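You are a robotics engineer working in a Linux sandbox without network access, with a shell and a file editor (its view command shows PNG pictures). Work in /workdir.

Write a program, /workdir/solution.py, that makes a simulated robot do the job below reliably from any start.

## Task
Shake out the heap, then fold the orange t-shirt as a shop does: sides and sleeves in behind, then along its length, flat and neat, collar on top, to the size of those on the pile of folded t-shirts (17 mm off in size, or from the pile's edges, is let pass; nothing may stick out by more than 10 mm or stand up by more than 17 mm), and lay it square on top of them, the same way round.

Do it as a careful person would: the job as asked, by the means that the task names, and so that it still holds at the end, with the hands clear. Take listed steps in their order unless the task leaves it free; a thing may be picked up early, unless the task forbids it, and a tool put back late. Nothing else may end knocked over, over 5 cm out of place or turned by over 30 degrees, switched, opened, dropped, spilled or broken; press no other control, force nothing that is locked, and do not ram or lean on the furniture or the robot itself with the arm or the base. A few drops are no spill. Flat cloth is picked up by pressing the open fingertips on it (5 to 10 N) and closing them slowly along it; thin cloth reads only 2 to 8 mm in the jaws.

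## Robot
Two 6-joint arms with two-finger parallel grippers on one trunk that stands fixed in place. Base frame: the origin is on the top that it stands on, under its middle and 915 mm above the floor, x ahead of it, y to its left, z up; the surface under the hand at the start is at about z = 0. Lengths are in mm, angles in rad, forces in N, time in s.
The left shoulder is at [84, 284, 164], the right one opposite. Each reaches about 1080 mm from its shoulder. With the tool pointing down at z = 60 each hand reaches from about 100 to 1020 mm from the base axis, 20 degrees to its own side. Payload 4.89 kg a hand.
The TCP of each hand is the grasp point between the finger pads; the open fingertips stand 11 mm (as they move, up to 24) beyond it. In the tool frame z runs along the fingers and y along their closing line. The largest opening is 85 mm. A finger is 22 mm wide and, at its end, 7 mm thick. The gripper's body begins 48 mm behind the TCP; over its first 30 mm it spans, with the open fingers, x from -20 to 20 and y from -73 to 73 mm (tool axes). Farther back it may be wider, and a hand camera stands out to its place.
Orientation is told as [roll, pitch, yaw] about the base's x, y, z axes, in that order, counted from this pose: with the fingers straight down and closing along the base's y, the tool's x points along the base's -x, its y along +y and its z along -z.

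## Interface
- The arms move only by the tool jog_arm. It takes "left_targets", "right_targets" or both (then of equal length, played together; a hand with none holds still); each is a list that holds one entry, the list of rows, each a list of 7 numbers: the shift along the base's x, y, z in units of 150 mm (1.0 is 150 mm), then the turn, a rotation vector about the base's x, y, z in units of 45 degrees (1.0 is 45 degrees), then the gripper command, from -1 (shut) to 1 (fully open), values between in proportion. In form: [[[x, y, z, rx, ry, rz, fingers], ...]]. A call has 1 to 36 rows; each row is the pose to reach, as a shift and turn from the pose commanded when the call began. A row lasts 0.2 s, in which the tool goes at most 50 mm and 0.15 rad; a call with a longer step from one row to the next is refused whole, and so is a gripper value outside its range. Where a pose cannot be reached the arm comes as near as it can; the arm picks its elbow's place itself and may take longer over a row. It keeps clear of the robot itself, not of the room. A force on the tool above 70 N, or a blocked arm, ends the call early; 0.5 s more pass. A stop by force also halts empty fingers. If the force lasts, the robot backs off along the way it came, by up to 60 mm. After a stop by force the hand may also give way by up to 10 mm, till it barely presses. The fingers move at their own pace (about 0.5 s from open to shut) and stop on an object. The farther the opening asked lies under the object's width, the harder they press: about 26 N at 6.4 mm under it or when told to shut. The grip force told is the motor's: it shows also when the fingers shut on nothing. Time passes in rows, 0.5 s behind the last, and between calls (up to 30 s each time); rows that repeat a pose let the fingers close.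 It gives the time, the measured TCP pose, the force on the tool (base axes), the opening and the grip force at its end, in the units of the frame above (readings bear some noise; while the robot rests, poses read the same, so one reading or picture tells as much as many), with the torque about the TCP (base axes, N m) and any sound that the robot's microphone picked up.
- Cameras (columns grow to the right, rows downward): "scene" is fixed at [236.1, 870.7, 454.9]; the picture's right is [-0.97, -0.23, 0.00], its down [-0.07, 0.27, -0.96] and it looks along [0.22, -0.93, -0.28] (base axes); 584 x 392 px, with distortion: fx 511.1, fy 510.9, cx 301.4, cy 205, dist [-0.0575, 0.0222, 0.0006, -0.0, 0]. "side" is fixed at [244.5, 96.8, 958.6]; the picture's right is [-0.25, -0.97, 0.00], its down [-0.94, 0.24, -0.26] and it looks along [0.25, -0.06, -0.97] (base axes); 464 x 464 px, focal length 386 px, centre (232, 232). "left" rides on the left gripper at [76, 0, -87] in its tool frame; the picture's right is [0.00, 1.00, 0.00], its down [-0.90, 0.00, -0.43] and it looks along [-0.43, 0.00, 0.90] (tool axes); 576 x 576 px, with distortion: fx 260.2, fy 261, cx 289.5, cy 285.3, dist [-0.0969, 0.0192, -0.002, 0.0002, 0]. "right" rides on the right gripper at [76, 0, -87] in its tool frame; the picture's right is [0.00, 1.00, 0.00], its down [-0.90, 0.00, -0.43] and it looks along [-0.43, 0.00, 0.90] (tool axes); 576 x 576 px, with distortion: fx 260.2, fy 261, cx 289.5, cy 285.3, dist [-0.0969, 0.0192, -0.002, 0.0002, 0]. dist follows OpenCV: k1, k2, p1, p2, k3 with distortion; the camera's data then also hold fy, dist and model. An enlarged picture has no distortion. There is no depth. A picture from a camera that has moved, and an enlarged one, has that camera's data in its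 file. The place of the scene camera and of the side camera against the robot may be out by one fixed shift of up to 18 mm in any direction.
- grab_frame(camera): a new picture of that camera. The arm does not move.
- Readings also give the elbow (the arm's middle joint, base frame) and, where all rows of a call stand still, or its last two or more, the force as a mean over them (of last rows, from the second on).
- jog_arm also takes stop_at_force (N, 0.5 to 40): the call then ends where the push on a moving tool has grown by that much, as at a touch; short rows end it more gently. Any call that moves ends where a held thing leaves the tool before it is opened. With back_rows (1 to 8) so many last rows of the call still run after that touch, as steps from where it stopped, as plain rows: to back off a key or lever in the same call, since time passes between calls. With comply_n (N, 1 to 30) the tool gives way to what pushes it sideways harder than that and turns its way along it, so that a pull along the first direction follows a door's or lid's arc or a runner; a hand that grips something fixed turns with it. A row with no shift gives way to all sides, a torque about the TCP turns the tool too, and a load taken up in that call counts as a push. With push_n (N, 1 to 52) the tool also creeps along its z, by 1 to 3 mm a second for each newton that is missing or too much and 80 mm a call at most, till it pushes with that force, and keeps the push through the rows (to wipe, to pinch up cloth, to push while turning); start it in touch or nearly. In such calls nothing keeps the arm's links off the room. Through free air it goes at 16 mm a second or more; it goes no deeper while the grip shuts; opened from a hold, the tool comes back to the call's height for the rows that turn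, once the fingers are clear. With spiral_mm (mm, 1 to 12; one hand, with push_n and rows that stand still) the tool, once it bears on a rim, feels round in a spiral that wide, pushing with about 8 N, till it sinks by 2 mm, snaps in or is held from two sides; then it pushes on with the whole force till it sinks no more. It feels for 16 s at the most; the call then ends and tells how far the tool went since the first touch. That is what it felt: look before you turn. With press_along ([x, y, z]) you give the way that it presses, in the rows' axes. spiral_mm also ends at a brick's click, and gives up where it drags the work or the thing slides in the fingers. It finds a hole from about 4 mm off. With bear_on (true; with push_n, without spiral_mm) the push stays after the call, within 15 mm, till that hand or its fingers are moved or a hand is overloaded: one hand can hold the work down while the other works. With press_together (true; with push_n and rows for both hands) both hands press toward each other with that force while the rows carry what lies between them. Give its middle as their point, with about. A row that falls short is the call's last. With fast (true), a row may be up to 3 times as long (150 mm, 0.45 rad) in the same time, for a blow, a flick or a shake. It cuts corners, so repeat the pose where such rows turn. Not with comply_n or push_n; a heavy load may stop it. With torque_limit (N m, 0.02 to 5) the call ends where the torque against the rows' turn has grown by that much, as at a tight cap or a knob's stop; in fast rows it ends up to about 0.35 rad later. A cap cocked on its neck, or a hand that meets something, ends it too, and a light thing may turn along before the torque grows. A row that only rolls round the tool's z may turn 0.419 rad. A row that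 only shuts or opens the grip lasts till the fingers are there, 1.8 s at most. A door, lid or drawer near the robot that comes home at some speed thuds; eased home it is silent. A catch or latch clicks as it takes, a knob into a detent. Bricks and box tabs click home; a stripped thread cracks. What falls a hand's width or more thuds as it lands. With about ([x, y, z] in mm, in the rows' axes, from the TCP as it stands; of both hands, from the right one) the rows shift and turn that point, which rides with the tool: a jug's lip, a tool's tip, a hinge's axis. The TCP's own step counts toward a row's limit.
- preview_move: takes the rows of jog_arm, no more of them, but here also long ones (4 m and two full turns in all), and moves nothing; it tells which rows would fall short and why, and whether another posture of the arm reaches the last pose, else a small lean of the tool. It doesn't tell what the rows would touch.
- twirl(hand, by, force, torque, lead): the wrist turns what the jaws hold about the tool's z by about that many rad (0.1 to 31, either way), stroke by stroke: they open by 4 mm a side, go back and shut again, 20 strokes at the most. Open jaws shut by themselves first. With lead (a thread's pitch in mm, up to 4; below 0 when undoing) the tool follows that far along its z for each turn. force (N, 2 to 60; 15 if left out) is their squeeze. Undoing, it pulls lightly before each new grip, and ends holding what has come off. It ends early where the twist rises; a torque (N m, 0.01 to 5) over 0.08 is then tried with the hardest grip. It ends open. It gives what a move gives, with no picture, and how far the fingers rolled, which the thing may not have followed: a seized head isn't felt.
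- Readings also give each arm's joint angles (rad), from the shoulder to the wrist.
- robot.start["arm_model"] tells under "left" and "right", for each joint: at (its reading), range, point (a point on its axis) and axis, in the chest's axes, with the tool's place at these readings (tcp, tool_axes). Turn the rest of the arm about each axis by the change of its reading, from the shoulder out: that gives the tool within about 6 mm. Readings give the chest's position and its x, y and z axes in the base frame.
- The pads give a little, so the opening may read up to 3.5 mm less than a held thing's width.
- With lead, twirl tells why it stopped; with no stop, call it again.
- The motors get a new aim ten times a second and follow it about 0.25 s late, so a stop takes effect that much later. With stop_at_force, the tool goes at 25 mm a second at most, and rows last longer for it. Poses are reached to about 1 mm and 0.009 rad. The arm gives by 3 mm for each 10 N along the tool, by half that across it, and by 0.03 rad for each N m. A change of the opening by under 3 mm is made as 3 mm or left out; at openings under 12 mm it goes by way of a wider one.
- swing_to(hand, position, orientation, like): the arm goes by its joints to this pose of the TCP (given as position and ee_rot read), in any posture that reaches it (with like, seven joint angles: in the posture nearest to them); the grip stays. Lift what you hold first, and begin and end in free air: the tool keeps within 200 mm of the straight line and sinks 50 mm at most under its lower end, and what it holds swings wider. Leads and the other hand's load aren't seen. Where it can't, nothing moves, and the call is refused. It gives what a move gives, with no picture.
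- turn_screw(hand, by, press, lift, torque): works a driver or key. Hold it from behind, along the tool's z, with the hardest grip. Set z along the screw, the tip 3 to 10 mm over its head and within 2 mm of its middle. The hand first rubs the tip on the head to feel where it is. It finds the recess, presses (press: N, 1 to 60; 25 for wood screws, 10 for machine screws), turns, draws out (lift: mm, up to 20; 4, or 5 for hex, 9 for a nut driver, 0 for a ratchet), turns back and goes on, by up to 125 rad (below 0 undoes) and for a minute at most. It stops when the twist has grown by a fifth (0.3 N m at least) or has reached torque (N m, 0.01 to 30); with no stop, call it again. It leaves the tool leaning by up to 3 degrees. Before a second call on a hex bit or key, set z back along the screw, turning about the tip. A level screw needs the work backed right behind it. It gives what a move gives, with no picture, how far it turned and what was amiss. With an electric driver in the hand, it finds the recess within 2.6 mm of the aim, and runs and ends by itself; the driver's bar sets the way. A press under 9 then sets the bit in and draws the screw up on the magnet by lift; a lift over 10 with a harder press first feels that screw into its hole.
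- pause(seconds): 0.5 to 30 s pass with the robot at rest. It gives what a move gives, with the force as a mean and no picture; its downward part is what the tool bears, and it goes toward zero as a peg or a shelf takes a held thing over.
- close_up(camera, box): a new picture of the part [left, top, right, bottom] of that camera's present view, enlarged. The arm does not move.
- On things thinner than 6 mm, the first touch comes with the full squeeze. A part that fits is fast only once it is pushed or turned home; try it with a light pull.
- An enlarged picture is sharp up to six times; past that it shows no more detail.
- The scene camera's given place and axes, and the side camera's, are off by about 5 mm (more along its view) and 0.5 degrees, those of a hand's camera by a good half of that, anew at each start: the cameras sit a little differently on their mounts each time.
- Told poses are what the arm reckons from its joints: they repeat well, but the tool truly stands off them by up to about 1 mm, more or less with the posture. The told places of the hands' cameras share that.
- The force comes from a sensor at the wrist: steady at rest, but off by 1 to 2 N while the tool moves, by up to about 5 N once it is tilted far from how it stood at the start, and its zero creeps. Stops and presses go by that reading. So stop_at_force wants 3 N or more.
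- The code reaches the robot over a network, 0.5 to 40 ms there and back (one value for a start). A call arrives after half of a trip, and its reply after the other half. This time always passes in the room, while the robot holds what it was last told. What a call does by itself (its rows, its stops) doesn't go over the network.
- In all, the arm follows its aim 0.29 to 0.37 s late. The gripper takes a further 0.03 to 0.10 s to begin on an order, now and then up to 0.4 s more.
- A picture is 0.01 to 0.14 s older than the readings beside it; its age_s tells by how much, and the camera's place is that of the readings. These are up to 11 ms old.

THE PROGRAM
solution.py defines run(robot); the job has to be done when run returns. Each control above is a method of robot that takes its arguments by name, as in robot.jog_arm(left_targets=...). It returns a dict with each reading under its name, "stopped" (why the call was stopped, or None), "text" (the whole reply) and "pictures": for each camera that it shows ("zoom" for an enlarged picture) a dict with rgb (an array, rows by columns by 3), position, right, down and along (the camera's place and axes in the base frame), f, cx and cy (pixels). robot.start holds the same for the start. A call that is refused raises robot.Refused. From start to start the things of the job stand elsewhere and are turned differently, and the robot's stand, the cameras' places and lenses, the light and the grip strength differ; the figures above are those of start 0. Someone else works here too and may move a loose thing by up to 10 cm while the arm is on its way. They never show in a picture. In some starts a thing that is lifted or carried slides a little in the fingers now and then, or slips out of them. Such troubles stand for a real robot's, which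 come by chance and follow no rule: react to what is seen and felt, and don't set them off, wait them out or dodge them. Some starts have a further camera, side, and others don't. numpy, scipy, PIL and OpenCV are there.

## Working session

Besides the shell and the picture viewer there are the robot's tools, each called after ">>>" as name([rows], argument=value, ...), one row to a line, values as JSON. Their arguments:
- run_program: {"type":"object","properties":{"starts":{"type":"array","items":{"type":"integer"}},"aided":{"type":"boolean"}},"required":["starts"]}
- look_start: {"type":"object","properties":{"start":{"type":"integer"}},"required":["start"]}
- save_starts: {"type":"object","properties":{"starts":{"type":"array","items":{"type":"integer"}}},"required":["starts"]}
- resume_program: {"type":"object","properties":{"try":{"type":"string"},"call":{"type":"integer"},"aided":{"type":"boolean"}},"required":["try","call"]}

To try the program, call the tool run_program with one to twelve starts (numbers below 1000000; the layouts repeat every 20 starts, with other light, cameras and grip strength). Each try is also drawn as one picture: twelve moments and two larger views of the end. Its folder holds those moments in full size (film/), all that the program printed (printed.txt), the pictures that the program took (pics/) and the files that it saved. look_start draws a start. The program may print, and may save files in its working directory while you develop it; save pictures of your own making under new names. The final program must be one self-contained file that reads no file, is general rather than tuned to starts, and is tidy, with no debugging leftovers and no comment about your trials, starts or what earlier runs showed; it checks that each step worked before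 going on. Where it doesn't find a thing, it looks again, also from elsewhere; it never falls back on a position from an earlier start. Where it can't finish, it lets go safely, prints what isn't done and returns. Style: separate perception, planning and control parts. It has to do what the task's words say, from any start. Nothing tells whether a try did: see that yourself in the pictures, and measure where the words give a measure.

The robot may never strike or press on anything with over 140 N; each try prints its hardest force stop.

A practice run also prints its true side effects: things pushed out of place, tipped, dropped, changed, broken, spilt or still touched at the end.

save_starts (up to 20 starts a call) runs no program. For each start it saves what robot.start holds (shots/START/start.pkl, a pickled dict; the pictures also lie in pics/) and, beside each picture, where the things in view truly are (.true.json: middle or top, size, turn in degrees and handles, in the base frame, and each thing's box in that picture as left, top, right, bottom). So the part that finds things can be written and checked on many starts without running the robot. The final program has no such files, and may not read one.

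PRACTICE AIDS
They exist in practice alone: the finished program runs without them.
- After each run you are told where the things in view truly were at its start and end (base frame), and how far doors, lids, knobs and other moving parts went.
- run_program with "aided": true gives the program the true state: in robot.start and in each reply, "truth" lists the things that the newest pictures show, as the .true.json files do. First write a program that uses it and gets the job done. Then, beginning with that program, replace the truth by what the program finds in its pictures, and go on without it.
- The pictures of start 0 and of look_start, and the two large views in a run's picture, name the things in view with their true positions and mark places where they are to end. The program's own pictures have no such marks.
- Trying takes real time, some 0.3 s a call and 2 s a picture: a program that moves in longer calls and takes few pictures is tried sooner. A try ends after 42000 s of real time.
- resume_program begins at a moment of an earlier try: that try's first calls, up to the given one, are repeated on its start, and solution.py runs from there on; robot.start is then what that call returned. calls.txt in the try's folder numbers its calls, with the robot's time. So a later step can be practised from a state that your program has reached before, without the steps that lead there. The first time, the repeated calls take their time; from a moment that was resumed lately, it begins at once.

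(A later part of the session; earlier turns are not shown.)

>>> run_program(starts=[0,2,4,7,9,15,5,10,11,16,6,13], aided=true)

```text
start 0: the program ran to its end; ended at 123 s after 85 calls; force stops 1, the hardest at 468 N; side effects: none; picture: runs/006_start0/film.png
truly, at the start (base frame, mm): orange t-shirt middle [358.0, 80.0, 35.0], its own corners (two of the hem, then the upper outer ends) [[402.0, 73.0, 1.0], [352.0, 53.0, 2.0], [242.0, 70.0, 1.0], [398.0, 138.0, 1.0]], the middle of its top edge [329.0, 81.0, 56.0], 18% lying open; salad spinner lid middle [578.0, 530.0, 148.0], turned to -0.0 degrees (shut 0.0, open 100.0); salad spinner crank middle [580.0, 375.0, 69.0], turned to -0.0 degrees (shut 0.0, open 360.0); nutcracker lever middle [832.0, 358.0, 245.0], turned to 85.0 degrees (shut 0.0, open 85.0); salad spinner basket middle [580.0, 530.0, 63.0], turned to 0.0 degrees (shut 0.0, open 90.0); salad spinner middle [580.0, 522.0, 70.0], turned -90.0 degrees; paper towel roll middle [792.0, 495.0, 140.0], turned -3.0 degrees; walnut middle [680.0, 289.0, 14.0], turned -80.0 degrees; sealed box of foil sheets middle [765.0, -100.0, 45.0], turned -76.0 degrees; ramekin middle [592.0, -240.0, 23.0], turned -102.0 degrees; walnut middle [697.0, 217.0, 14.0], turned -59.0 degrees; walnut middle [674.0, 141.0, 14.0], turned 8.0 degrees; nutcracker middle [825.0, 255.0, 37.0], turned -4.0 degrees; folded blue t-shirt middle [299.0, 514.0, 31.0], turned -85.0 degrees; folded green t-shirt middle [304.0, 513.0, 10.0], turned -86.0 degrees
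truly, at the end (base frame, mm): orange t-shirt middle [317.0, 63.0, 7.0], its own corners (two of the hem, then the upper outer ends) [[362.0, 94.0, 2.0], [233.0, 296.0, 2.0], [535.0, 171.0, 2.0], [183.0, -151.0, 16.0]], the middle of its top edge [424.0, -65.0, 2.0], 68% lying open
truly, parts that move: salad spinner lid turns from 0 (shut) to 100 (open) degrees: -0 at the start, -0 to -0 on the way, -0 at the end; salad spinner crank turns from 0 (shut) to 360 (open) degrees: -0 at the start, -0 to -0 on the way, -0 at the end; nutcracker lever turns from 0 (shut) to 85 (open) degrees: 85 at the start, 85 to 85 on the way, 85 at the end; salad spinner basket turns from 0 (shut) to 90 (open) degrees: 0 at the start, 0 to 0 on the way, 0 at the end; hand coffee mill crank turns from 0 (shut) to 360 (open) degrees: 0 at the start, 0 to 0 on the way, 0 at the end; hand coffee mill grounds drawer slides from 0 (shut) to 75 (open) mm: 0 at the start, 0 to 0 on the way, 0 at the end

start 2: the program crashed; ended at 118 s after 68 calls; force stops 4, the hardest at 98 N; side effects: child tee is still touched; picture: runs/006_start2/film.png
truly, at the start (base frame, mm): orange t-shirt middle [354.0, 77.0, 32.0], its own corners (two of the hem, then the upper outer ends) [[350.0, 156.0, 1.0], [358.0, 84.0, 1.0], [256.0, 28.0, 1.0], [431.0, 132.0, 1.0]], the middle of its top edge [332.0, -7.0, 5.0], 21% lying open; salad spinner lid middle [578.0, 530.0, 148.0], turned to -0.0 degrees (shut 0.0, open 100.0); salad spinner crank middle [580.0, 375.0, 69.0], turned to -0.0 degrees (shut 0.0, open 360.0); salad spinner basket middle [580.0, 530.0, 63.0], turned to 0.0 degrees (shut 0.0, open 90.0); salad spinner middle [580.0, 522.0, 70.0], turned -90.0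 degrees; nutcracker lever middle [825.0, 384.0, 245.0], turned to 85.0 degrees (shut 0.0, open 85.0); ramekin middle [571.0, -223.0, 23.0], turned -116.0 degrees; paper towel roll middle [810.0, 509.0, 140.0], turned -2.0 degrees; sealed box of foil sheets middle [765.0, -100.0, 45.0], turned -76.0 degrees; walnut middle [658.0, 289.0, 14.0], turned -74.0 degrees; walnut middle [694.0, 209.0, 14.0], turned -62.0 degrees; folded blue t-shirt middle [273.0, 518.0, 31.0], turned -109.0 degrees; rinsed brussels sprout middle [782.0, 624.0, 16.0], turned 5.0 degrees; hand coffee mill crank middle [465.0, 810.0, 169.0], turned to 0.0 degrees (shut 0.0, open 360.0); folded green t-shirt middle [272.0, 514.0, 10.0], turned -111.0 degrees; nutcracker middle [826.0, 281.0, 37.0], turned 1.0 degrees
truly, at the end (base frame, mm): orange t-shirt middle [402.0, -164.0, 204.0], its own corners (two of the hem, then the upper outer ends) [[366.0, -141.0, 142.0], [429.0, -169.0, 2.0], [385.0, -155.0, 10.0], [398.0, -125.0, 412.0]], the middle of its top edge [396.0, -204.0, 237.0], 12% lying open
truly, parts that move: salad spinner lid turns from 0 (shut) to 100 (open) degrees: -0 at the start, -0 to -0 on the way, -0 at the end; salad spinner crank turns from 0 (shut) to 360 (open) degrees: -0 at the start, -0 to -0 on the way, -0 at the end; salad spinner basket turns from 0 (shut) to 90 (open) degrees: 0 at the start, 0 to 0 on the way, 0 at the end; nutcracker lever turns from 0 (shut) to 85 (open) degrees: 85 at the start, 85 to 85 on the way, 85 at the end; hand coffee mill crank turns from 0 (shut) to 360 (open) degrees: 0 at the start, 0 to 0 on the way, 0 at the end; hand coffee mill grounds drawer slides from 0 (shut) to 75 (open) mm: 0 at the start, 0 to 0 on the way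, 0 at the end
Traceback (most recent call last):
  File "solution.py", line 558, in run
    rough(A, sil)
    ~~~~~^^^^^^^^
  File "solution.py", line 380, in rough
    pinch(A, {o: (p, c, grasp_R(o, c), 45, 0)})
    ~~~~~^^^^^^^^^^^^^^^^^^^^^^^^^^^^^^^^^^^^^^
  File "solution.py", line 330, in pinch
    A.go(*legs)
    ~~~~^^^^^^^
  File "solution.py", line 83, in go
    return s.play(s.route(legs, step), **kw)
           ~~~~~~^^^^^^^^^^^^^^^^^^^^^^^^^^^
  File "solution.py", line 50, in play
    s.last = s.robot.jog_arm(**args, **kw)
             ~~~~~~~~~~~~~~~^^^^^^^^^^^^^^
Refused: row 1 steps farther than a row can; nothing moved

start 4: the program crashed; ended at 45 s after 28 calls; force stops 0; side effects: none; picture: runs/006_start4/film.png
truly, at the start (base frame, mm): orange t-shirt middle [332.0, 80.0, 35.0], its own corners (two of the hem, then the upper outer ends) [[288.0, 87.0, 1.0], [338.0, 107.0, 2.0], [448.0, 89.0, 1.0], [292.0, 22.0, 1.0]], the middle of its top edge [362.0, 79.0, 56.0], 18% lying open; salad spinner lid middle [578.0, 530.0, 148.0], turned to -0.0 degrees (shut 0.0, open 100.0); salad spinner crank middle [580.0, 375.0, 69.0], turned to -0.0 degrees (shut 0.0, open 360.0); salad spinner basket middle [580.0, 530.0, 63.0], turned to 0.0 degrees (shut 0.0, open 90.0); salad spinner middle [580.0, 522.0, 70.0], turned -90.0 degrees; nutcracker lever middle [827.0, 362.0, 245.0], turned to 85.0 degrees (shut 0.0, open 85.0); walnut middle [665.0, 292.0, 14.0], turned -57.0 degrees; sealed box of foil sheets middle [765.0, -100.0, 45.0], turned -76.0 degrees; paper towel roll middle [809.0, 497.0, 140.0], turned -1.0 degrees; ramekin middle [540.0, -270.0, 23.0], turned -103.0 degrees; walnut middle [687.0, 141.0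, 14.0], turned 1.0 degrees; walnut middle [686.0, 211.0, 14.0], turned -31.0 degrees; folded blue t-shirt middle [284.0, 533.0, 31.0], turned -103.0 degrees; folded green t-shirt middle [284.0, 525.0, 10.0], turned -105.0 degrees; nutcracker middle [826.0, 259.0, 37.0], turned -1.0 degrees
truly, at the end (base frame, mm): orange t-shirt middle [403.0, -146.0, 26.0], its own corners (two of the hem, then the upper outer ends) [[282.0, -42.0, 2.0], [437.0, -66.0, 3.0], [497.0, -208.0, 1.0], [380.0, -105.0, 1.0]], the middle of its top edge [383.0, -158.0, 2.0], 22% lying open
truly, parts that move: salad spinner lid turns from 0 (shut) to 100 (open) degrees: -0 at the start, -0 to -0 on the way, -0 at the end; salad spinner crank turns from 0 (shut) to 360 (open) degrees: -0 at the start, -0 to -0 on the way, -0 at the end; salad spinner basket turns from 0 (shut) to 90 (open) degrees: 0 at the start, 0 to 0 on the way, 0 at the end; nutcracker lever turns from 0 (shut) to 85 (open) degrees: 85 at the start, 85 to 85 on the way, 85 at the end; hand coffee mill grounds drawer slides from 0 (shut) to 75 (open) mm: 0 at the start, 0 to 0 on the way, 0 at the end; hand coffee mill crank turns from 0 (shut) to 360 (open) degrees: 0 at the start, 0 to 0 on the way, 0 at the end
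Traceback (most recent call last):
  File "solution.py", line 558, in run
    rough(A, sil)
    ~~~~~^^^^^^^^
  File "solution.py", line 372, in rough
    sil = Sil([A.pics(o)[o]]); T(A)
  File "solution.py", line 186, in __init__
    m = lab == 1 + np.argmax(st[1:, 4])
                   ~~~~~~~~~^^^^^^^^^^^
ValueError: attempt to get argmax of an empty sequence

start 7: the program ran to its end; ended at 76 s after 61 calls; force stops 0; side effects: none; picture: runs/006_start7/film.png
truly, at the start (base frame, mm): orange t-shirt middle [336.0, 83.0, 32.0], its own corners (two of the hem, then the upper outer ends) [[340.0, 4.0, 1.0], [332.0, 76.0, 1.0], [434.0, 132.0, 1.0], [259.0, 28.0, 1.0]], the middle of its top edge [358.0, 167.0, 5.0], 21% lying open; salad spinner lid middle [578.0, 530.0, 148.0], turned to -0.0 degrees (shut 0.0, open 100.0); salad spinner crank middle [580.0, 375.0, 69.0], turned to -0.0 degrees (shut 0.0, open 360.0); salad spinner basket middle [580.0, 530.0, 63.0], turned to 0.0 degrees (shut 0.0, open 90.0); salad spinner middle [580.0, 522.0, 70.0], turned -90.0 degrees; nutcracker lever middle [824.0, 374.0, 245.0], turned to 85.0 degrees (shut 0.0, open 85.0); paper towel roll middle [790.0, 501.0, 140.0], turned -1.0 degrees; sealed box of foil sheets middle [765.0, -100.0, 45.0], turned -76.0 degrees; ramekin middle [582.0, -240.0, 23.0], turned -79.0 degrees; folded blue t-shirt middle [305.0, 506.0, 31.0], turned -86.0 degrees; walnut middle [707.0, 128.0, 14.0], turned -10.0 degrees; hand coffee mill crank middle [465.0, 810.0, 169.0], turned to 0.0 degrees (shut 0.0, open 360.0); walnut middle [659.0, 272.0, 14.0], turned -75.0 degrees; folded green t-shirt middle [309.0, 504.0, 10.0], turned -87.0 degrees; walnut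 middle [687.0, 206.0, 14.0], turned -50.0 degrees
truly, at the end (base frame, mm): orange t-shirt middle [302.0, 74.0, 9.0], its own corners (two of the hem, then the upper outer ends) [[208.0, 316.0, 2.0], [352.0, 102.0, 2.0], [228.0, -153.0, 38.0], [502.0, 167.0, 6.0]], the middle of its top edge [376.0, -61.0, 2.0], 56% lying open
truly, parts that move: salad spinner lid turns from 0 (shut) to 100 (open) degrees: -0 at the start, -0 to -0 on the way, -0 at the end; salad spinner crank turns from 0 (shut) to 360 (open) degrees: -0 at the start, -0 to -0 on the way, -0 at the end; salad spinner basket turns from 0 (shut) to 90 (open) degrees: 0 at the start, 0 to 0 on the way, 0 at the end; nutcracker lever turns from 0 (shut) to 85 (open) degrees: 85 at the start, 85 to 85 on the way, 85 at the end; hand coffee mill crank turns from 0 (shut) to 360 (open) degrees: 0 at the start, 0 to 0 on the way, 0 at the end; hand coffee mill grounds drawer slides from 0 (shut) to 75 (open) mm: 0 at the start, 0 to 0 on the way, 0 at the end

start 9: the program ran to its end; ended at 132 s after 61 calls; force stops 0; side effects: none; picture: runs/006_start9/film.png
truly, at the start (base frame, mm): orange t-shirt middle [358.0, 80.0, 35.0], its own corners (two of the hem, then the upper outer ends) [[402.0, 73.0, 1.0], [352.0, 53.0, 2.0], [242.0, 71.0, 1.0], [398.0, 138.0, 1.0]], the middle of its top edge [329.0, 81.0, 56.0], 18% lying open; nutcracker lever middle [816.0, 350.0, 245.0], turned to 85.0 degrees (shut 0.0, open 85.0); salad spinner crank middle [580.0, 375.0, 69.0], turned to -0.0 degrees (shut 0.0, open 360.0); salad spinner lid middle [578.0, 530.0, 148.0], turned to -0.0 degrees (shut 0.0, open 100.0); paper towel roll middle [805.0, 501.0, 140.0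], turned -10.0 degrees; salad spinner middle [580.0, 522.0, 70.0], turned -90.0 degrees; salad spinner basket middle [580.0, 530.0, 63.0], turned to 0.0 degrees (shut 0.0, open 90.0); walnut middle [684.0, 279.0, 14.0], turned -67.0 degrees; walnut middle [687.0, 206.0, 14.0], turned -50.0 degrees; nutcracker middle [815.0, 247.0, 37.0], turned -1.0 degrees; walnut middle [673.0, 136.0, 14.0], turned -9.0 degrees; ramekin middle [582.0, -243.0, 23.0], turned -65.0 degrees; sealed box of foil sheets middle [765.0, -100.0, 45.0], turned -76.0 degrees; folded blue t-shirt middle [291.0, 510.0, 31.0], turned -96.0 degrees; folded green t-shirt middle [292.0, 500.0, 10.0], turned -97.0 degrees
truly, at the end (base frame, mm): orange t-shirt middle [437.0, -143.0, 24.0], its own corners (two of the hem, then the upper outer ends) [[428.0, -61.0, 2.0], [550.0, -92.0, 55.0], [210.0, -130.0, 4.0], [452.0, -121.0, 1.0]], the middle of its top edge [447.0, -209.0, 10.0], 25% lying open
truly, parts that move: nutcracker lever turns from 0 (shut) to 85 (open) degrees: 85 at the start, 85 to 85 on the way, 85 at the end; salad spinner crank turns from 0 (shut) to 360 (open) degrees: -0 at the start, -0 to -0 on the way, -0 at the end; salad spinner lid turns from 0 (shut) to 100 (open) degrees: -0 at the start, -0 to -0 on the way, -0 at the end; salad spinner basket turns from 0 (shut) to 90 (open) degrees: 0 at the start, 0 to 0 on the way, 0 at the end; hand coffee mill crank turns from 0 (shut) to 360 (open) degrees: 0 at the start, 0 to 0 on the way, 0 at the end; hand coffee mill grounds drawer slides from 0 (shut) to 75 (open) mm: 0 at the start, 0 to 0 on the way, 0 at the end

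start 15: the program ran to its end; ended at 105 s after 75 calls; force stops 0; side effects: none; picture: runs/006_start15/film.png
truly, at the start (base frame, mm): orange t-shirt middle [354.0, 77.0, 32.0], its own corners (two of the hem, then the upper outer ends) [[350.0, 156.0, 1.0], [358.0, 84.0, 1.0], [256.0, 28.0, 1.0], [431.0, 132.0, 1.0]], the middle of its top edge [332.0, -7.0, 5.0], 21% lying open; salad spinner lid middle [578.0, 530.0, 148.0], turned to -0.0 degrees (shut 0.0, open 100.0); salad spinner crank middle [580.0, 375.0, 69.0], turned to -0.0 degrees (shut 0.0, open 360.0); nutcracker lever middle [834.0, 361.0, 245.0], turned to 85.0 degrees (shut 0.0, open 85.0); ramekin middle [584.0, -208.0, 23.0], turned -97.0 degrees; salad spinner basket middle [580.0, 530.0, 63.0], turned to 0.0 degrees (shut 0.0, open 90.0); salad spinner middle [580.0, 522.0, 70.0], turned -90.0 degrees; sealed box of foil sheets middle [765.0, -100.0, 45.0], turned -76.0 degrees; walnut middle [664.0, 280.0, 14.0], turned -88.0 degrees; walnut middle [670.0, 212.0, 14.0], turned -55.0 degrees; paper towel roll middle [846.0, 499.0, 140.0], turned 1.0 degrees; folded blue t-shirt middle [305.0, 526.0, 31.0], turned -92.0 degrees; folded green t-shirt middle [306.0, 520.0, 10.0], turned -93.0 degrees; walnut middle [674.0, 145.0, 14.0], turned -11.0 degrees
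truly, at the end (base frame, mm): orange t-shirt middle [348.0, 75.0, 7.0], its own corners (two of the hem, then the upper outer ends) [[568.0, 211.0, 2.0], [532.0, -103.0, 11.0], [249.0, -137.0, 13.0], [235.0, 305.0, 1.0]], the middle of its top edge [303.0, 86.0, 3.0], 75% lying open
truly, parts that move: salad spinner lid turns from 0 (shut) to 100 (open) degrees: -0 at the start, -0 to -0 on the way, -0 at the end; salad spinner crank turns from 0 (shut) to 360 (open) degrees: -0 at the start, -0 to -0 on the way, -0 at the end; nutcracker lever turns from 0 (shut) to 85 (open) degrees: 85 at the start, 85 to 85 on the way, 85 at the end; salad spinner basket turns from 0 (shut) to 90 (open) degrees: 0 at the start, 0 to 0 on the way, 0 at the end; hand coffee mill grounds drawer slides from 0 (shut) to 75 (open) mm: 0 at the start, 0 to 0 on the way, 0 at the end; hand coffee mill crank turns from 0 (shut) to 360 (open) degrees: 0 at the start, 0 to 0 on the way, 0 at the end

start 5: the program ran to its end; ended at 76 s after 61 calls; force stops 2, the hardest at 88 N; side effects: none; picture: runs/006_start5/film.png
truly, at the start (base frame, mm): orange t-shirt middle [332.0, 80.0, 35.0], its own corners (two of the hem, then the upper outer ends) [[288.0, 87.0, 1.0], [338.0, 107.0, 2.0], [448.0, 89.0, 1.0], [292.0, 22.0, 1.0]], the middle of its top edge [362.0, 79.0, 56.0], 18% lying open; salad spinner crank middle [580.0, 375.0, 69.0], turned to -0.0 degrees (shut 0.0, open 360.0); salad spinner lid middle [578.0, 530.0, 148.0], turned to -0.0 degrees (shut 0.0, open 100.0); salad spinner middle [580.0, 522.0, 70.0], turned -90.0 degrees; salad spinner basket middle [580.0, 530.0, 63.0], turned to 0.0 degrees (shut 0.0, open 90.0); nutcracker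 lever middle [835.0, 382.0, 245.0], turned to 85.0 degrees (shut 0.0, open 85.0); sealed box of foil sheets middle [765.0, -100.0, 45.0], turned -76.0 degrees; ramekin middle [554.0, -256.0, 23.0], turned -72.0 degrees; walnut middle [662.0, 122.0, 14.0], turned -21.0 degrees; walnut middle [704.0, 273.0, 14.0], turned -111.0 degrees; walnut middle [687.0, 206.0, 14.0], turned -50.0 degrees; folded blue t-shirt middle [300.0, 500.0, 31.0], turned -100.0 degrees; paper towel roll middle [819.0, 512.0, 140.0], turned 2.0 degrees; folded green t-shirt middle [300.0, 489.0, 10.0], turned -101.0 degrees
truly, at the end (base frame, mm): orange t-shirt middle [286.0, 76.0, 10.0], its own corners (two of the hem, then the upper outer ends) [[260.0, 344.0, 2.0], [390.0, 114.0, 13.0], [253.0, -146.0, 6.0], [442.0, 176.0, 7.0]], the middle of its top edge [333.0, -63.0, 2.0], 46% lying open
truly, parts that move: salad spinner crank turns from 0 (shut) to 360 (open) degrees: -0 at the start, -0 to -0 on the way, -0 at the end; salad spinner lid turns from 0 (shut) to 100 (open) degrees: -0 at the start, -0 to -0 on the way, -0 at the end; salad spinner basket turns from 0 (shut) to 90 (open) degrees: 0 at the start, 0 to 0 on the way, 0 at the end; nutcracker lever turns from 0 (shut) to 85 (open) degrees: 85 at the start, 85 to 85 on the way, 85 at the end; hand coffee mill grounds drawer slides from 0 (shut) to 75 (open) mm: 0 at the start, 0 to 0 on the way, 0 at the end; hand coffee mill crank turns from 0 (shut) to 360 (open) degrees: 0 at the start, 0 to 0 on the way, 0 at the end

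start 10: the program ran to its end; ended at 82 s after 61 calls; force stops 2, the hardest at 94 N; side effects: none; picture: runs/006_start10/film.png
truly, at the start (base frame, mm): orange t-shirt middle [336.0, 83.0, 32.0], its own corners (two of the hem, then the upper outer ends) [[340.0, 4.0, 1.0], [332.0, 76.0, 1.0], [434.0, 132.0, 1.0], [259.0, 28.0, 1.0]], the middle of its top edge [358.0, 167.0, 5.0], 21% lying open; salad spinner lid middle [578.0, 530.0, 148.0], turned to -0.0 degrees (shut 0.0, open 100.0); salad spinner crank middle [580.0, 375.0, 69.0], turned to -0.0 degrees (shut 0.0, open 360.0); salad spinner basket middle [580.0, 530.0, 63.0], turned to 0.0 degrees (shut 0.0, open 90.0); salad spinner middle [580.0, 522.0, 70.0], turned -90.0 degrees; nutcracker lever middle [829.0, 372.0, 245.0], turned to 85.0 degrees (shut 0.0, open 85.0); ramekin middle [586.0, -217.0, 23.0], turned -89.0 degrees; paper towel roll middle [817.0, 499.0, 140.0], turned -1.0 degrees; sealed box of foil sheets middle [765.0, -100.0, 45.0], turned -76.0 degrees; folded blue t-shirt middle [304.0, 499.0, 31.0], turned -86.0 degrees; walnut middle [697.0, 273.0, 14.0], turned -78.0 degrees; folded green t-shirt middle [309.0, 497.0, 10.0], turned -87.0 degrees; walnut middle [687.0, 206.0, 14.0], turned -50.0 degrees
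truly, at the end (base frame, mm): orange t-shirt middle [303.0, 67.0, 8.0], its own corners (two of the hem, then the upper outer ends) [[251.0, 323.0, 2.0], [356.0, 99.0, 2.0], [246.0, -123.0, 32.0], [490.0, 180.0, 8.0]], the middle of its top edge [396.0, -65.0, 2.0], 55% lying open
truly, parts that move: salad spinner lid turns from 0 (shut) to 100 (open) degrees: -0 at the start, -0 to -0 on the way, -0 at the end; salad spinner crank turns from 0 (shut) to 360 (open) degrees: -0 at the start, -0 to -0 on the way, -0 at the end; salad spinner basket turns from 0 (shut) to 90 (open) degrees: 0 at the start, 0 to 0 on the way, 0 at the end; nutcracker lever turns from 0 (shut) to 85 (open) degrees: 85 at the start, 85 to 85 on the way, 85 at the end; hand coffee mill grounds drawer slides from 0 (shut) to 75 (open) mm: 0 at the start, 0 to 0 on the way, 0 at the end; hand coffee mill crank turns from 0 (shut) to 360 (open) degrees: 0 at the start, 0 to 0 on the way, 0 at the end

start 11: the program crashed; ended at 47 s after 35 calls; force stops 1, the hardest at 279 N; side effects: none; picture: runs/006_start11/film.png
truly, at the start (base frame, mm): orange t-shirt middle [358.0, 80.0, 35.0], its own corners (two of the hem, then the upper outer ends) [[402.0, 73.0, 1.0], [352.0, 53.0, 2.0], [242.0, 71.0, 1.0], [398.0, 138.0, 1.0]], the middle of its top edge [329.0, 81.0, 56.0], 18% lying open; salad spinner lid middle [578.0, 530.0, 148.0], turned to -0.0 degrees (shut 0.0, open 100.0); salad spinner crank middle [580.0, 375.0, 69.0], turned to -0.0 degrees (shut 0.0, open 360.0); ramekin middle [569.0, -214.0, 23.0], turned -85.0 degrees; salad spinner basket middle [580.0, 530.0, 63.0], turned to 0.0 degrees (shut 0.0, open 90.0); salad spinner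 middle [580.0, 522.0, 70.0], turned -90.0 degrees; nutcracker lever middle [819.0, 367.0, 245.0], turned to 85.0 degrees (shut 0.0, open 85.0); sealed box of foil sheets middle [765.0, -100.0, 45.0], turned -76.0 degrees; walnut middle [698.0, 286.0, 14.0], turned -73.0 degrees; paper towel roll middle [832.0, 502.0, 140.0], turned -1.0 degrees; walnut middle [666.0, 214.0, 14.0], turned -40.0 degrees; folded blue t-shirt middle [283.0, 502.0, 31.0], turned -100.0 degrees; folded green t-shirt middle [284.0, 491.0, 10.0], turned -101.0 degrees; walnut middle [663.0, 153.0, 14.0], turned -6.0 degrees; nutcracker middle [817.0, 264.0, 37.0], turned -1.0 degrees
truly, at the end (base frame, mm): orange t-shirt middle [463.0, -171.0, 28.0], its own corners (two of the hem, then the upper outer ends) [[438.0, -154.0, 21.0], [476.0, -167.0, 1.0], [390.0, -197.0, 1.0], [431.0, -123.0, 35.0]], the middle of its top edge [504.0, -168.0, 14.0], 18% lying open; ramekin middle [569.0, -214.0, 23.0], turned -85.0 degrees; sealed box of foil sheets middle [765.0, -100.0, 45.0], turned -76.0 degrees
truly, parts that move: salad spinner lid turns from 0 (shut) to 100 (open) degrees: -0 at the start, -0 to -0 on the way, -0 at the end; salad spinner crank turns from 0 (shut) to 360 (open) degrees: -0 at the start, -0 to -0 on the way, -0 at the end; salad spinner basket turns from 0 (shut) to 90 (open) degrees: 0 at the start, 0 to 0 on the way, 0 at the end; nutcracker lever turns from 0 (shut) to 85 (open) degrees: 85 at the start, 85 to 85 on the way, 85 at the end; hand coffee mill grounds drawer slides from 0 (shut) to 75 (open) mm: 0 at the start, 0 to 0 on the way, 0 at the end; hand coffee mill crank turns from 0 (shut) to 360 (open) degrees: 0 at the start, 0 to 0 on the way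, 0 at the end
Traceback (most recent call last):
  File "solution.py", line 558, in run
    rough(A, sil)
    ~~~~~^^^^^^^^
  File "solution.py", line 368, in rough
    pinch(A, {h: (p, c, grasp_R(h, c), 45, 0)}, also={OTHER[h]: look_pose(OTHER[h], 260)})
    ~~~~~^^^^^^^^^^^^^^^^^^^^^^^^^^^^^^^^^^^^^^^^^^^^^^^^^^^^^^^^^^^^^^^^^^^^^^^^^^^^^^^^^
  File "solution.py", line 330, in pinch
    A.go(*legs)
    ~~~~^^^^^^^
  File "solution.py", line 83, in go
    return s.play(s.route(legs, step), **kw)
           ~~~~~~^^^^^^^^^^^^^^^^^^^^^^^^^^^
  File "solution.py", line 50, in play
    s.last = s.robot.jog_arm(**args, **kw)
             ~~~~~~~~~~~~~~~^^^^^^^^^^^^^^
Refused: row 1 steps farther than a row can; nothing moved

start 16: the program ran to its end; ended at 91 s after 75 calls; force stops 0; side effects: none; picture: runs/006_start16/film.png
truly, at the start (base frame, mm): orange t-shirt middle [354.0, 77.0, 32.0], its own corners (two of the hem, then the upper outer ends) [[350.0, 156.0, 1.0], [358.0, 84.0, 1.0], [256.0, 28.0, 1.0], [431.0, 132.0, 1.0]], the middle of its top edge [332.0, -7.0, 5.0], 21% lying open; salad spinner crank middle [580.0, 375.0, 69.0], turned to -0.0 degrees (shut 0.0, open 360.0); salad spinner lid middle [578.0, 530.0, 148.0], turned to -0.0 degrees (shut 0.0, open 100.0); walnut middle [664.0, 290.0, 14.0], turned -97.0 degrees; nutcracker lever middle [821.0, 363.0, 245.0], turned to 85.0 degrees (shut 0.0, open 85.0); salad spinner middle [580.0, 522.0, 70.0], turned -90.0 degrees; salad spinner basket middle [580.0, 530.0, 63.0], turned to 0.0 degrees (shut 0.0, open 90.0); walnut middle [678.0, 212.0, 14.0], turned -16.0 degrees; walnut middle [691.0, 154.0, 14.0], turned -8.0 degrees; paper towel roll middle [808.0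, 501.0, 140.0], turned 2.0 degrees; sealed box of foil sheets middle [765.0, -100.0, 45.0], turned -76.0 degrees; ramekin middle [575.0, -257.0, 23.0], turned -84.0 degrees; nutcracker middle [822.0, 260.0, 37.0], turned 0.0 degrees; folded blue t-shirt middle [275.0, 532.0, 31.0], turned -67.0 degrees; folded green t-shirt middle [278.0, 527.0, 10.0], turned -69.0 degrees
truly, at the end (base frame, mm): orange t-shirt middle [323.0, 73.0, 8.0], its own corners (two of the hem, then the upper outer ends) [[514.0, 236.0, 2.0], [517.0, -79.0, 9.0], [238.0, -152.0, 15.0], [243.0, 310.0, 1.0]], the middle of its top edge [303.0, 73.0, 2.0], 71% lying open
truly, parts that move: salad spinner crank turns from 0 (shut) to 360 (open) degrees: -0 at the start, -0 to -0 on the way, -0 at the end; salad spinner lid turns from 0 (shut) to 100 (open) degrees: -0 at the start, -0 to -0 on the way, -0 at the end; nutcracker lever turns from 0 (shut) to 85 (open) degrees: 85 at the start, 85 to 85 on the way, 85 at the end; salad spinner basket turns from 0 (shut) to 90 (open) degrees: 0 at the start, 0 to 0 on the way, 0 at the end; hand coffee mill crank turns from 0 (shut) to 360 (open) degrees: 0 at the start, 0 to 0 on the way, 0 at the end; hand coffee mill grounds drawer slides from 0 (shut) to 75 (open) mm: 0 at the start, 0 to 0 on the way, 0 at the end

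start 6: the program ran to its end; ended at 76 s after 61 calls; force stops 1, the hardest at 99 N; side effects: none; picture: runs/006_start6/film.png
truly, at the start (base frame, mm): orange t-shirt middle [332.0, 80.0, 35.0], its own corners (two of the hem, then the upper outer ends) [[288.0, 87.0, 1.0], [338.0, 107.0, 2.0], [448.0, 89.0, 1.0], [292.0, 22.0, 1.0]], the middle of its top edge [362.0, 79.0, 56.0], 18% lying open; ramekin middle [559.0, -247.0, 23.0], turned -75.0 degrees; sealed box of foil sheets middle [765.0, -100.0, 45.0], turned -76.0 degrees; salad spinner crank middle [580.0, 375.0, 69.0], turned to -0.0 degrees (shut 0.0, open 360.0); salad spinner lid middle [578.0, 530.0, 148.0], turned to -0.0 degrees (shut 0.0, open 100.0); salad spinner basket middle [580.0, 530.0, 63.0], turned to 0.0 degrees (shut 0.0, open 90.0); salad spinner middle [580.0, 522.0, 70.0], turned -90.0 degrees; nutcracker lever middle [838.0, 363.0, 245.0], turned to 85.0 degrees (shut 0.0, open 85.0); walnut middle [677.0, 279.0, 14.0], turned -73.0 degrees; folded blue t-shirt middle [270.0, 503.0, 31.0], turned -89.0 degrees; walnut middle [687.0, 206.0, 14.0], turned -50.0 degrees; walnut middle [658.0, 144.0, 14.0], turned -5.0 degrees; folded green t-shirt middle [272.0, 498.0, 10.0], turned -91.0 degrees
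truly, at the end (base frame, mm): orange t-shirt middle [287.0, 72.0, 10.0], its own corners (two of the hem, then the upper outer ends) [[244.0, 341.0, 8.0], [360.0, 128.0, 6.0], [258.0, -141.0, 19.0], [471.0, 157.0, 3.0]], the middle of its top edge [346.0, -69.0, 4.0], 51% lying open
truly, parts that move: salad spinner crank turns from 0 (shut) to 360 (open) degrees: -0 at the start, -0 to -0 on the way, -0 at the end; salad spinner lid turns from 0 (shut) to 100 (open) degrees: -0 at the start, -0 to -0 on the way, -0 at the end; salad spinner basket turns from 0 (shut) to 90 (open) degrees: 0 at the start, 0 to 0 on the way, 0 at the end; nutcracker lever turns from 0 (shut) to 85 (open) degrees: 85 at the start, 85 to 85 on the way, 85 at the end; hand coffee mill grounds drawer slides from 0 (shut) to 75 (open) mm: 0 at the start, 0 to 0 on the way, 0 at the end; hand coffee mill crank turns from 0 (shut) to 360 (open) degrees: 0 at the start, 0 to 0 on the way, 0 at the end

start 13: the program crashed; ended at 51 s after 24 calls; force stops 0; side effects: none; picture: runs/006_start13/film.png
truly, at the start (base frame, mm): orange t-shirt middle [336.0, 83.0, 32.0], its own corners (two of the hem, then the upper outer ends) [[340.0, 4.0, 1.0], [332.0, 76.0, 1.0], [434.0, 132.0, 1.0], [259.0, 28.0, 1.0]], the middle of its top edge [358.0, 167.0, 5.0], 21% lying open; salad spinner lid middle [578.0, 530.0, 148.0], turned to -0.0 degrees (shut 0.0, open 100.0); salad spinner crank middle [580.0, 375.0, 69.0], turned to -0.0 degrees (shut 0.0, open 360.0); salad spinner basket middle [580.0, 530.0, 63.0], turned to 0.0 degrees (shut 0.0, open 90.0); salad spinner middle [580.0, 522.0, 70.0], turned -90.0 degrees; nutcracker lever middle [810.0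, 358.0, 245.0], turned to 85.0 degrees (shut 0.0, open 85.0); paper towel roll middle [800.0, 485.0, 140.0], turned -2.0 degrees; ramekin middle [552.0, -221.0, 23.0], turned -81.0 degrees; sealed box of foil sheets middle [765.0, -100.0, 45.0], turned -76.0 degrees; walnut middle [684.0, 271.0, 14.0], turned -82.0 degrees; walnut middle [675.0, 124.0, 14.0], turned -18.0 degrees; walnut middle [687.0, 206.0, 14.0], turned -50.0 degrees; folded blue t-shirt middle [296.0, 527.0, 31.0], turned -106.0 degrees; hand coffee mill crank middle [465.0, 810.0, 169.0], turned to 0.0 degrees (shut 0.0, open 360.0); folded green t-shirt middle [295.0, 521.0, 10.0], turned -108.0 degrees; nutcracker middle [814.0, 255.0, 37.0], turned 2.0 degrees
truly, at the end (base frame, mm): orange t-shirt middle [395.0, -87.0, 25.0], its own corners (two of the hem, then the upper outer ends) [[399.0, -184.0, 2.0], [478.0, -81.0, 2.0], [337.0, 26.0, 11.0], [373.0, -49.0, 10.0]], the middle of its top edge [381.0, -38.0, 8.0], 21% lying open; ramekin middle [552.0, -221.0, 23.0], turned -81.0 degrees
truly, parts that move: salad spinner lid turns from 0 (shut) to 100 (open) degrees: -0 at the start, -0 to -0 on the way, -0 at the end; salad spinner crank turns from 0 (shut) to 360 (open) degrees: -0 at the start, -0 to -0 on the way, -0 at the end; salad spinner basket turns from 0 (shut) to 90 (open) degrees: 0 at the start, 0 to 0 on the way, 0 at the end; nutcracker lever turns from 0 (shut) to 85 (open) degrees: 85 at the start, 85 to 85 on the way, 85 at the end; hand coffee mill crank turns from 0 (shut) to 360 (open) degrees: 0 at the start, 0 to 0 on the way, 0 at the end; hand coffee mill grounds drawer slides from 0 (shut) to 75 (open) mm: 0 at the start, 0 to 0 on the way, 0 at the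 end
Traceback (most recent call last):
  File "solution.py", line 562, in run
    sil = look(A)
  File "solution.py", line 321, in look
    return Sil(list(p.values()))
  File "solution.py", line 186, in __init__
    m = lab == 1 + np.argmax(st[1:, 4])
                   ~~~~~~~~~^^^^^^^^^^^
ValueError: attempt to get argmax of an empty sequence
```

```bash
cd /workdir; cut -c1-230 runs/006_start0/log.txt; echo; cut -c1-200 runs/006_start0/calls.txt | grep -i -n -B1 -A1 "stop\|force" | head -20
```

```text
pile {'name': 'folded blue t-shirt', 'centre': [299.0, 514.0, 31.0], 'size': [189.0, 229.0, 21.0], 'yaw': -85.0, 'tilt': 0, 'foot_top_z': [21.0, 42.0]}
    truth [[402, 73, 1], [352, 53, 2], [242, 70, 1], [398, 138, 1]] neck [329.0, 81.0, 56.0] open 0.18 top 117.0
[pinched] t=15.7 real=268 
    L [390 340 470] F[0.2, -0.5, 0.1] w85.2 g0.2 R [251  66  26] F[0.4, 1.2, 7.8] w6.0 g14.0
[laid] t=21.3 real=444 
    L [390 339 470] F[0.0, -0.5, 0.0] w85.2 g0.1 R [ 329 -300   70] F[-0.1, 0.8, 0.0] w5.2 g25.6
    truth [[384, 99, 4], [306, -26, 4], [318, -301, 45], [394, 110, 18]] neck [311.0, -122.0, 12.0] open 0.29 top 68.0
    len 416.9844121786808
[pinched] t=28.1 real=592 
    L [401  86  28] F[-0.7, 0.0, 13.9] w8.4 g24.3 R [ 390 -180  470] F[-0.3, 0.1, -0.2] w85.2 g0.1
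[laid] t=30.5 real=673 stopped in row 9 (left hand): the held thing left the tool; the commanded pose is now the measured one left hand out of reach, approached as far as the arm can: row 8 (row 8: the arm would meet the other arm
    L [ 330 -171  651] F[-1.9, 0.2, 1.6] w0.0 g0.1 R [ 390 -180  469] F[0.0, 0.2, 0.5] w85.2 g0.0
    truth [[237, -163, 50], [285, -287, 4], [431, -276, 2], [418, -11, 2]] neck [461.0, -123.0, 12.0] open 0.38 top 59.0
    len 189.45632742138753
[pinched] t=37.8 real=800 
    L [390 340 370] F[-0.4, -0.7, 0.1] w85.2 g0.1 R [398 -20  26] F[1.2, -0.3, 8.1] w4.4 g25.9
[laid] t=43.4 real=959 
    L [390 340 370] F[0.0, -0.3, -0.1] w85.2 g0.1 R [ 329 -300   69] F[-0.2, 1.1, -0.2] w4.4 g25.4
    truth [[289, -61, 27], [326, 111, 8], [400, 38, 11], [344, -300, 46]] neck [385.0, -105.0, 2.0] open 0.37 top 71.0
    len 406.31514862234707
[pinched] t=48.7 real=1123 
    L [314  82  26] F[-1.0, 2.0, 14.1] w4.0 g25.4 R [ 329 -299   69] F[0.0, 0.7, 0.0] w4.4 g25.3
[both up] t=52.0 real=1193 
    L [370 282 413] F[0.1, -0.3, -0.4] w3.6 g26.2 R [ 369 -120  413] F[0.0, 0.7, -0.2] w4.4 g26.1
    truth [[343, 92, 213], [360, 282, 403], [391, 189, 88], [384, -121, 390]] neck [351.0, -50.0, 172.0] open 0.15 top 417.0
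[both laid] t=54.7 real=1266  left hand out of reach, approached as far as the arm can: row 10 (row 10: the arm would meet the robot's body; short by 4.0 mm and 0.0 rad)
    L [248 281  47] F[0.5, -0.2, -0.1] w3.6 g26.0 R [ 244 -120   44] F[0.5, 0.2, 0.1] w4.4 g25.9
    truth [[362, 94, 2], [233, 296, 2], [535, 171, 2], [183, -151, 16]] neck [424.0, -65.0, 2.0] open 0.68 top 31.0
    fit 624 12804.0 2 dev [-168. -164.    4.    9.] print 0
    ok {('S', 1): np.True_, ('S', -1): np.True_, ('H', 1): np.False_, ('H', -1): np.False_}
[pinched] t=64.3 real=1346 
    L [493  16  38] F[-0.2, -0.2, -0.4] w0.0 g19.4 R [ 356 -103   36] F[-0.5, 0.1, 0.6] w0.0 g21.0
[both up] t=67.6 real=1362 
    L [398 172 488] F[-0.1, -0.3, -0.4] w0.0 g19.7 R [394 -12 486] F[-0.3, 0.1, 0.0] w0.0 g21.4
    truth [[362, 94, 2], [233, 296, 2], [535, 171, 2], [183, -151, 16]] neck [424.0, -65.0, 2.0] open 0.68 top 31.0
[both laid] t=70.9 real=1372 
    L [588 172  47] F[-0.3, -0.3, -0.5] w0.0 g19.1 R [583 -11  45] F[-0.5, 0.3, 0.4] w0.0 g20.4
[spread] t=72.4 real=1377 
    L [578 193  38] F[-0.1, 0.2, -0.1] w45.2 g0.2 R [574 -32  35] F[-0.2, 0.8, 0.7] w45.6 g0.0
    truth [[362, 94, 2], [233, 296, 2], [535, 171, 2], [183, -151, 16]] neck [424.0, -65.0, 2.0] open 0.68 top 31.0
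    fit 636 12912.0 2 dev [-168. -164.    4.    9.] print 0
    ok {('S', 1): np.True_, ('S', -1): np.True_, ('H', 1): np.False_, ('H', -1): np.False_}
[pinched] t=79.0 real=1410 
    L [493  16  38] F[0.2, 0.0, 0.1] w0.0 g20.7 R [ 356 -104   36] F[-0.7, 0.3, 0.6] w0.0 g21.7
[both up] t=82.3 real=1424 
    L [398 172 489] F[-0.1, -0.3, -0.1] w0.0 g20.8 R [394 -11 487] F[0.2, 0.7, 0.1] w0.0 g20.7
    truth [[362, 94, 2], [233, 296, 2], [535, 171, 2], [183, -151, 16]] neck [424.0, -65.0, 2.0] open 0.68 top 31.0
[both laid] t=85.7 real=1435 
    L [588 172  48] F[-0.6, -0.6, -0.5] w0.0 g21.4 R [584 -11  45] F[-0.3, 0.6, 0.5] w0.0 g20.8
[spread] t=87.2 real=1440 
    L [578 192  37] F[-0.2, -0.5, 0.4] w44.8 g0.1 R [574 -32  35] F[-0.5, 0.5, 0.3] w44.8 g0.0
    truth [[362, 94, 2], [233, 296, 2], [535, 171, 2], [183, -151, 16]] neck [424.0, -65.0, 2.0] open 0.68 top 31.0
    fit 624 12768.0 2 dev [-168. -164.    4.    8.] print 0
    ok {('S', 1): np.True_, ('S', -1): np.True_, ('H', 1): np.False_, ('H', -1): np.False_}
[pinched] t=95.5 real=1488 
    L [494  16  38] F[0.2, 0.3, -0.3] w0.0 g20.3 R [ 356 -105   36] F[-0.3, 0.2, 0.4] w0.0 g21.3
[both up] t=98.8 real=1503 
    L [398 172 489] F[-0.2, -0.1, -0.1] w0.0 g19.9 R [394 -12 487] F[-0.1, 0.7, 0.7] w0.0 g20.6
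    truth [[362, 94, 2], [233, 296, 2], [535, 171, 2], [183, -151, 16]] neck [424.0, -65.0, 2.0] open 0.68 top 31.0
[both laid] t=103.1 real=1520 
    L [588 172  47] F[-0.6, -0.3, 0.1] w0.0 g20.5 R [584 -11  44] F[-0.7, 0.3, 0.5] w0.0 g21.0
[spread] t=104.6 real=1525 
    L [578 193  37] F[-0.3, -0.3, 0.3] w44.8 g0.0 R [575 -31  34] F[0.0, 0.5, 0.8] w44.8 g0.1
    truth [[362, 94, 2], [233, 296, 2], [535, 171, 2], [183, -151, 16]] neck [424.0, -65.0, 2.0] open 0.68 top 31.0
    fit 636 12696.0 2 dev [-168. -165.    4.    8.] print 0
    ok {('S', 1): np.True_, ('S', -1): np.True_, ('H', 1): np.False_, ('H', -1): np.False_}
[pinched] t=112.7 real=1564 
    L [493  15  38] F[0.0, -0.2, 0.0] w0.0 g20.9 R [ 355 -104   36] F[-0.6, 0.7, 0.7] w0.0 g21.0
[both up] t=116.0 real=1597 
    L [397 172 489] F[-0.2, -0.4, -0.4] w0.0 g21.4 R [394 -11 486] F[-0.3, 0.6, 0.3] w0.0 g21.2
    truth [[362, 94, 2], [233, 296, 2], [535, 171, 2], [183, -151, 16]] neck [424.0, -65.0, 2.0] open 0.68 top 31.0
[both laid] t=119.3 real=1608 
    L [587 172  47] F[-0.2, -0.6, -0.3] w0.0 g20.8 R [584 -11  45] F[-0.3, 0.2, 0.9] w0.0 g20.8
[spread] t=120.8 real=1613 
    L [578 193  37] F[0.3, -0.4, 0.4] w45.2 g0.1 R [575 -31  35] F[-0.3, 0.6, 0.7] w44.8 g0.1
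    truth [[362, 94, 2], [233, 296, 2], [535, 171, 2], [183, -151, 16]] neck [424.0, -65.0, 2.0] open 0.68 top 31.0
    fit 630 12840.0 2 dev [-168. -164.    4.    9.] print 0
```

```bash
cd /workdir && python3 dev/mont.py /tmp/m.png 5 400 runs/006_start0/v*.png; ls runs/006_start0/v*.png | wc -l; cat dev/mont.py
```

```text
9
import sys,cv2,numpy as np,glob,os
# usage: mont.py out.png cols size files...
out,cols,size=sys.argv[1],int(sys.argv[2]),int(sys.argv[3])
ims=[]
for f in sys.argv[4:]:
    im=cv2.imread(f)
    if im is None: continue
    s=size/max(im.shape[:2]); im=cv2.resize(im,None,fx=s,fy=s,interpolation=cv2.INTER_AREA if s<1 else cv2.INTER_CUBIC)
    cv2.putText(im,os.path.basename(f)[:-4],(4,16),0,0.5,(0,0,0),3);cv2.putText(im,os.path.basename(f)[:-4],(4,16),0,0.5,(0,255,255),1)
    ims.append(im)
H=max(i.shape[0] for i in ims);W=max(i.shape[1] for i in ims)
ims=[cv2.copyMakeBorder(i,0,H-i.shape[0],0,W-i.shape[1],0) for i in ims]
cols=min(cols,len(ims))
while len(ims)%cols: ims.append(np.zeros_like(ims[0]))
cv2.imwrite(out,np.vstack([np.hstack(ims[r:r+cols]) for r in range(0,len(ims),cols)]))
```

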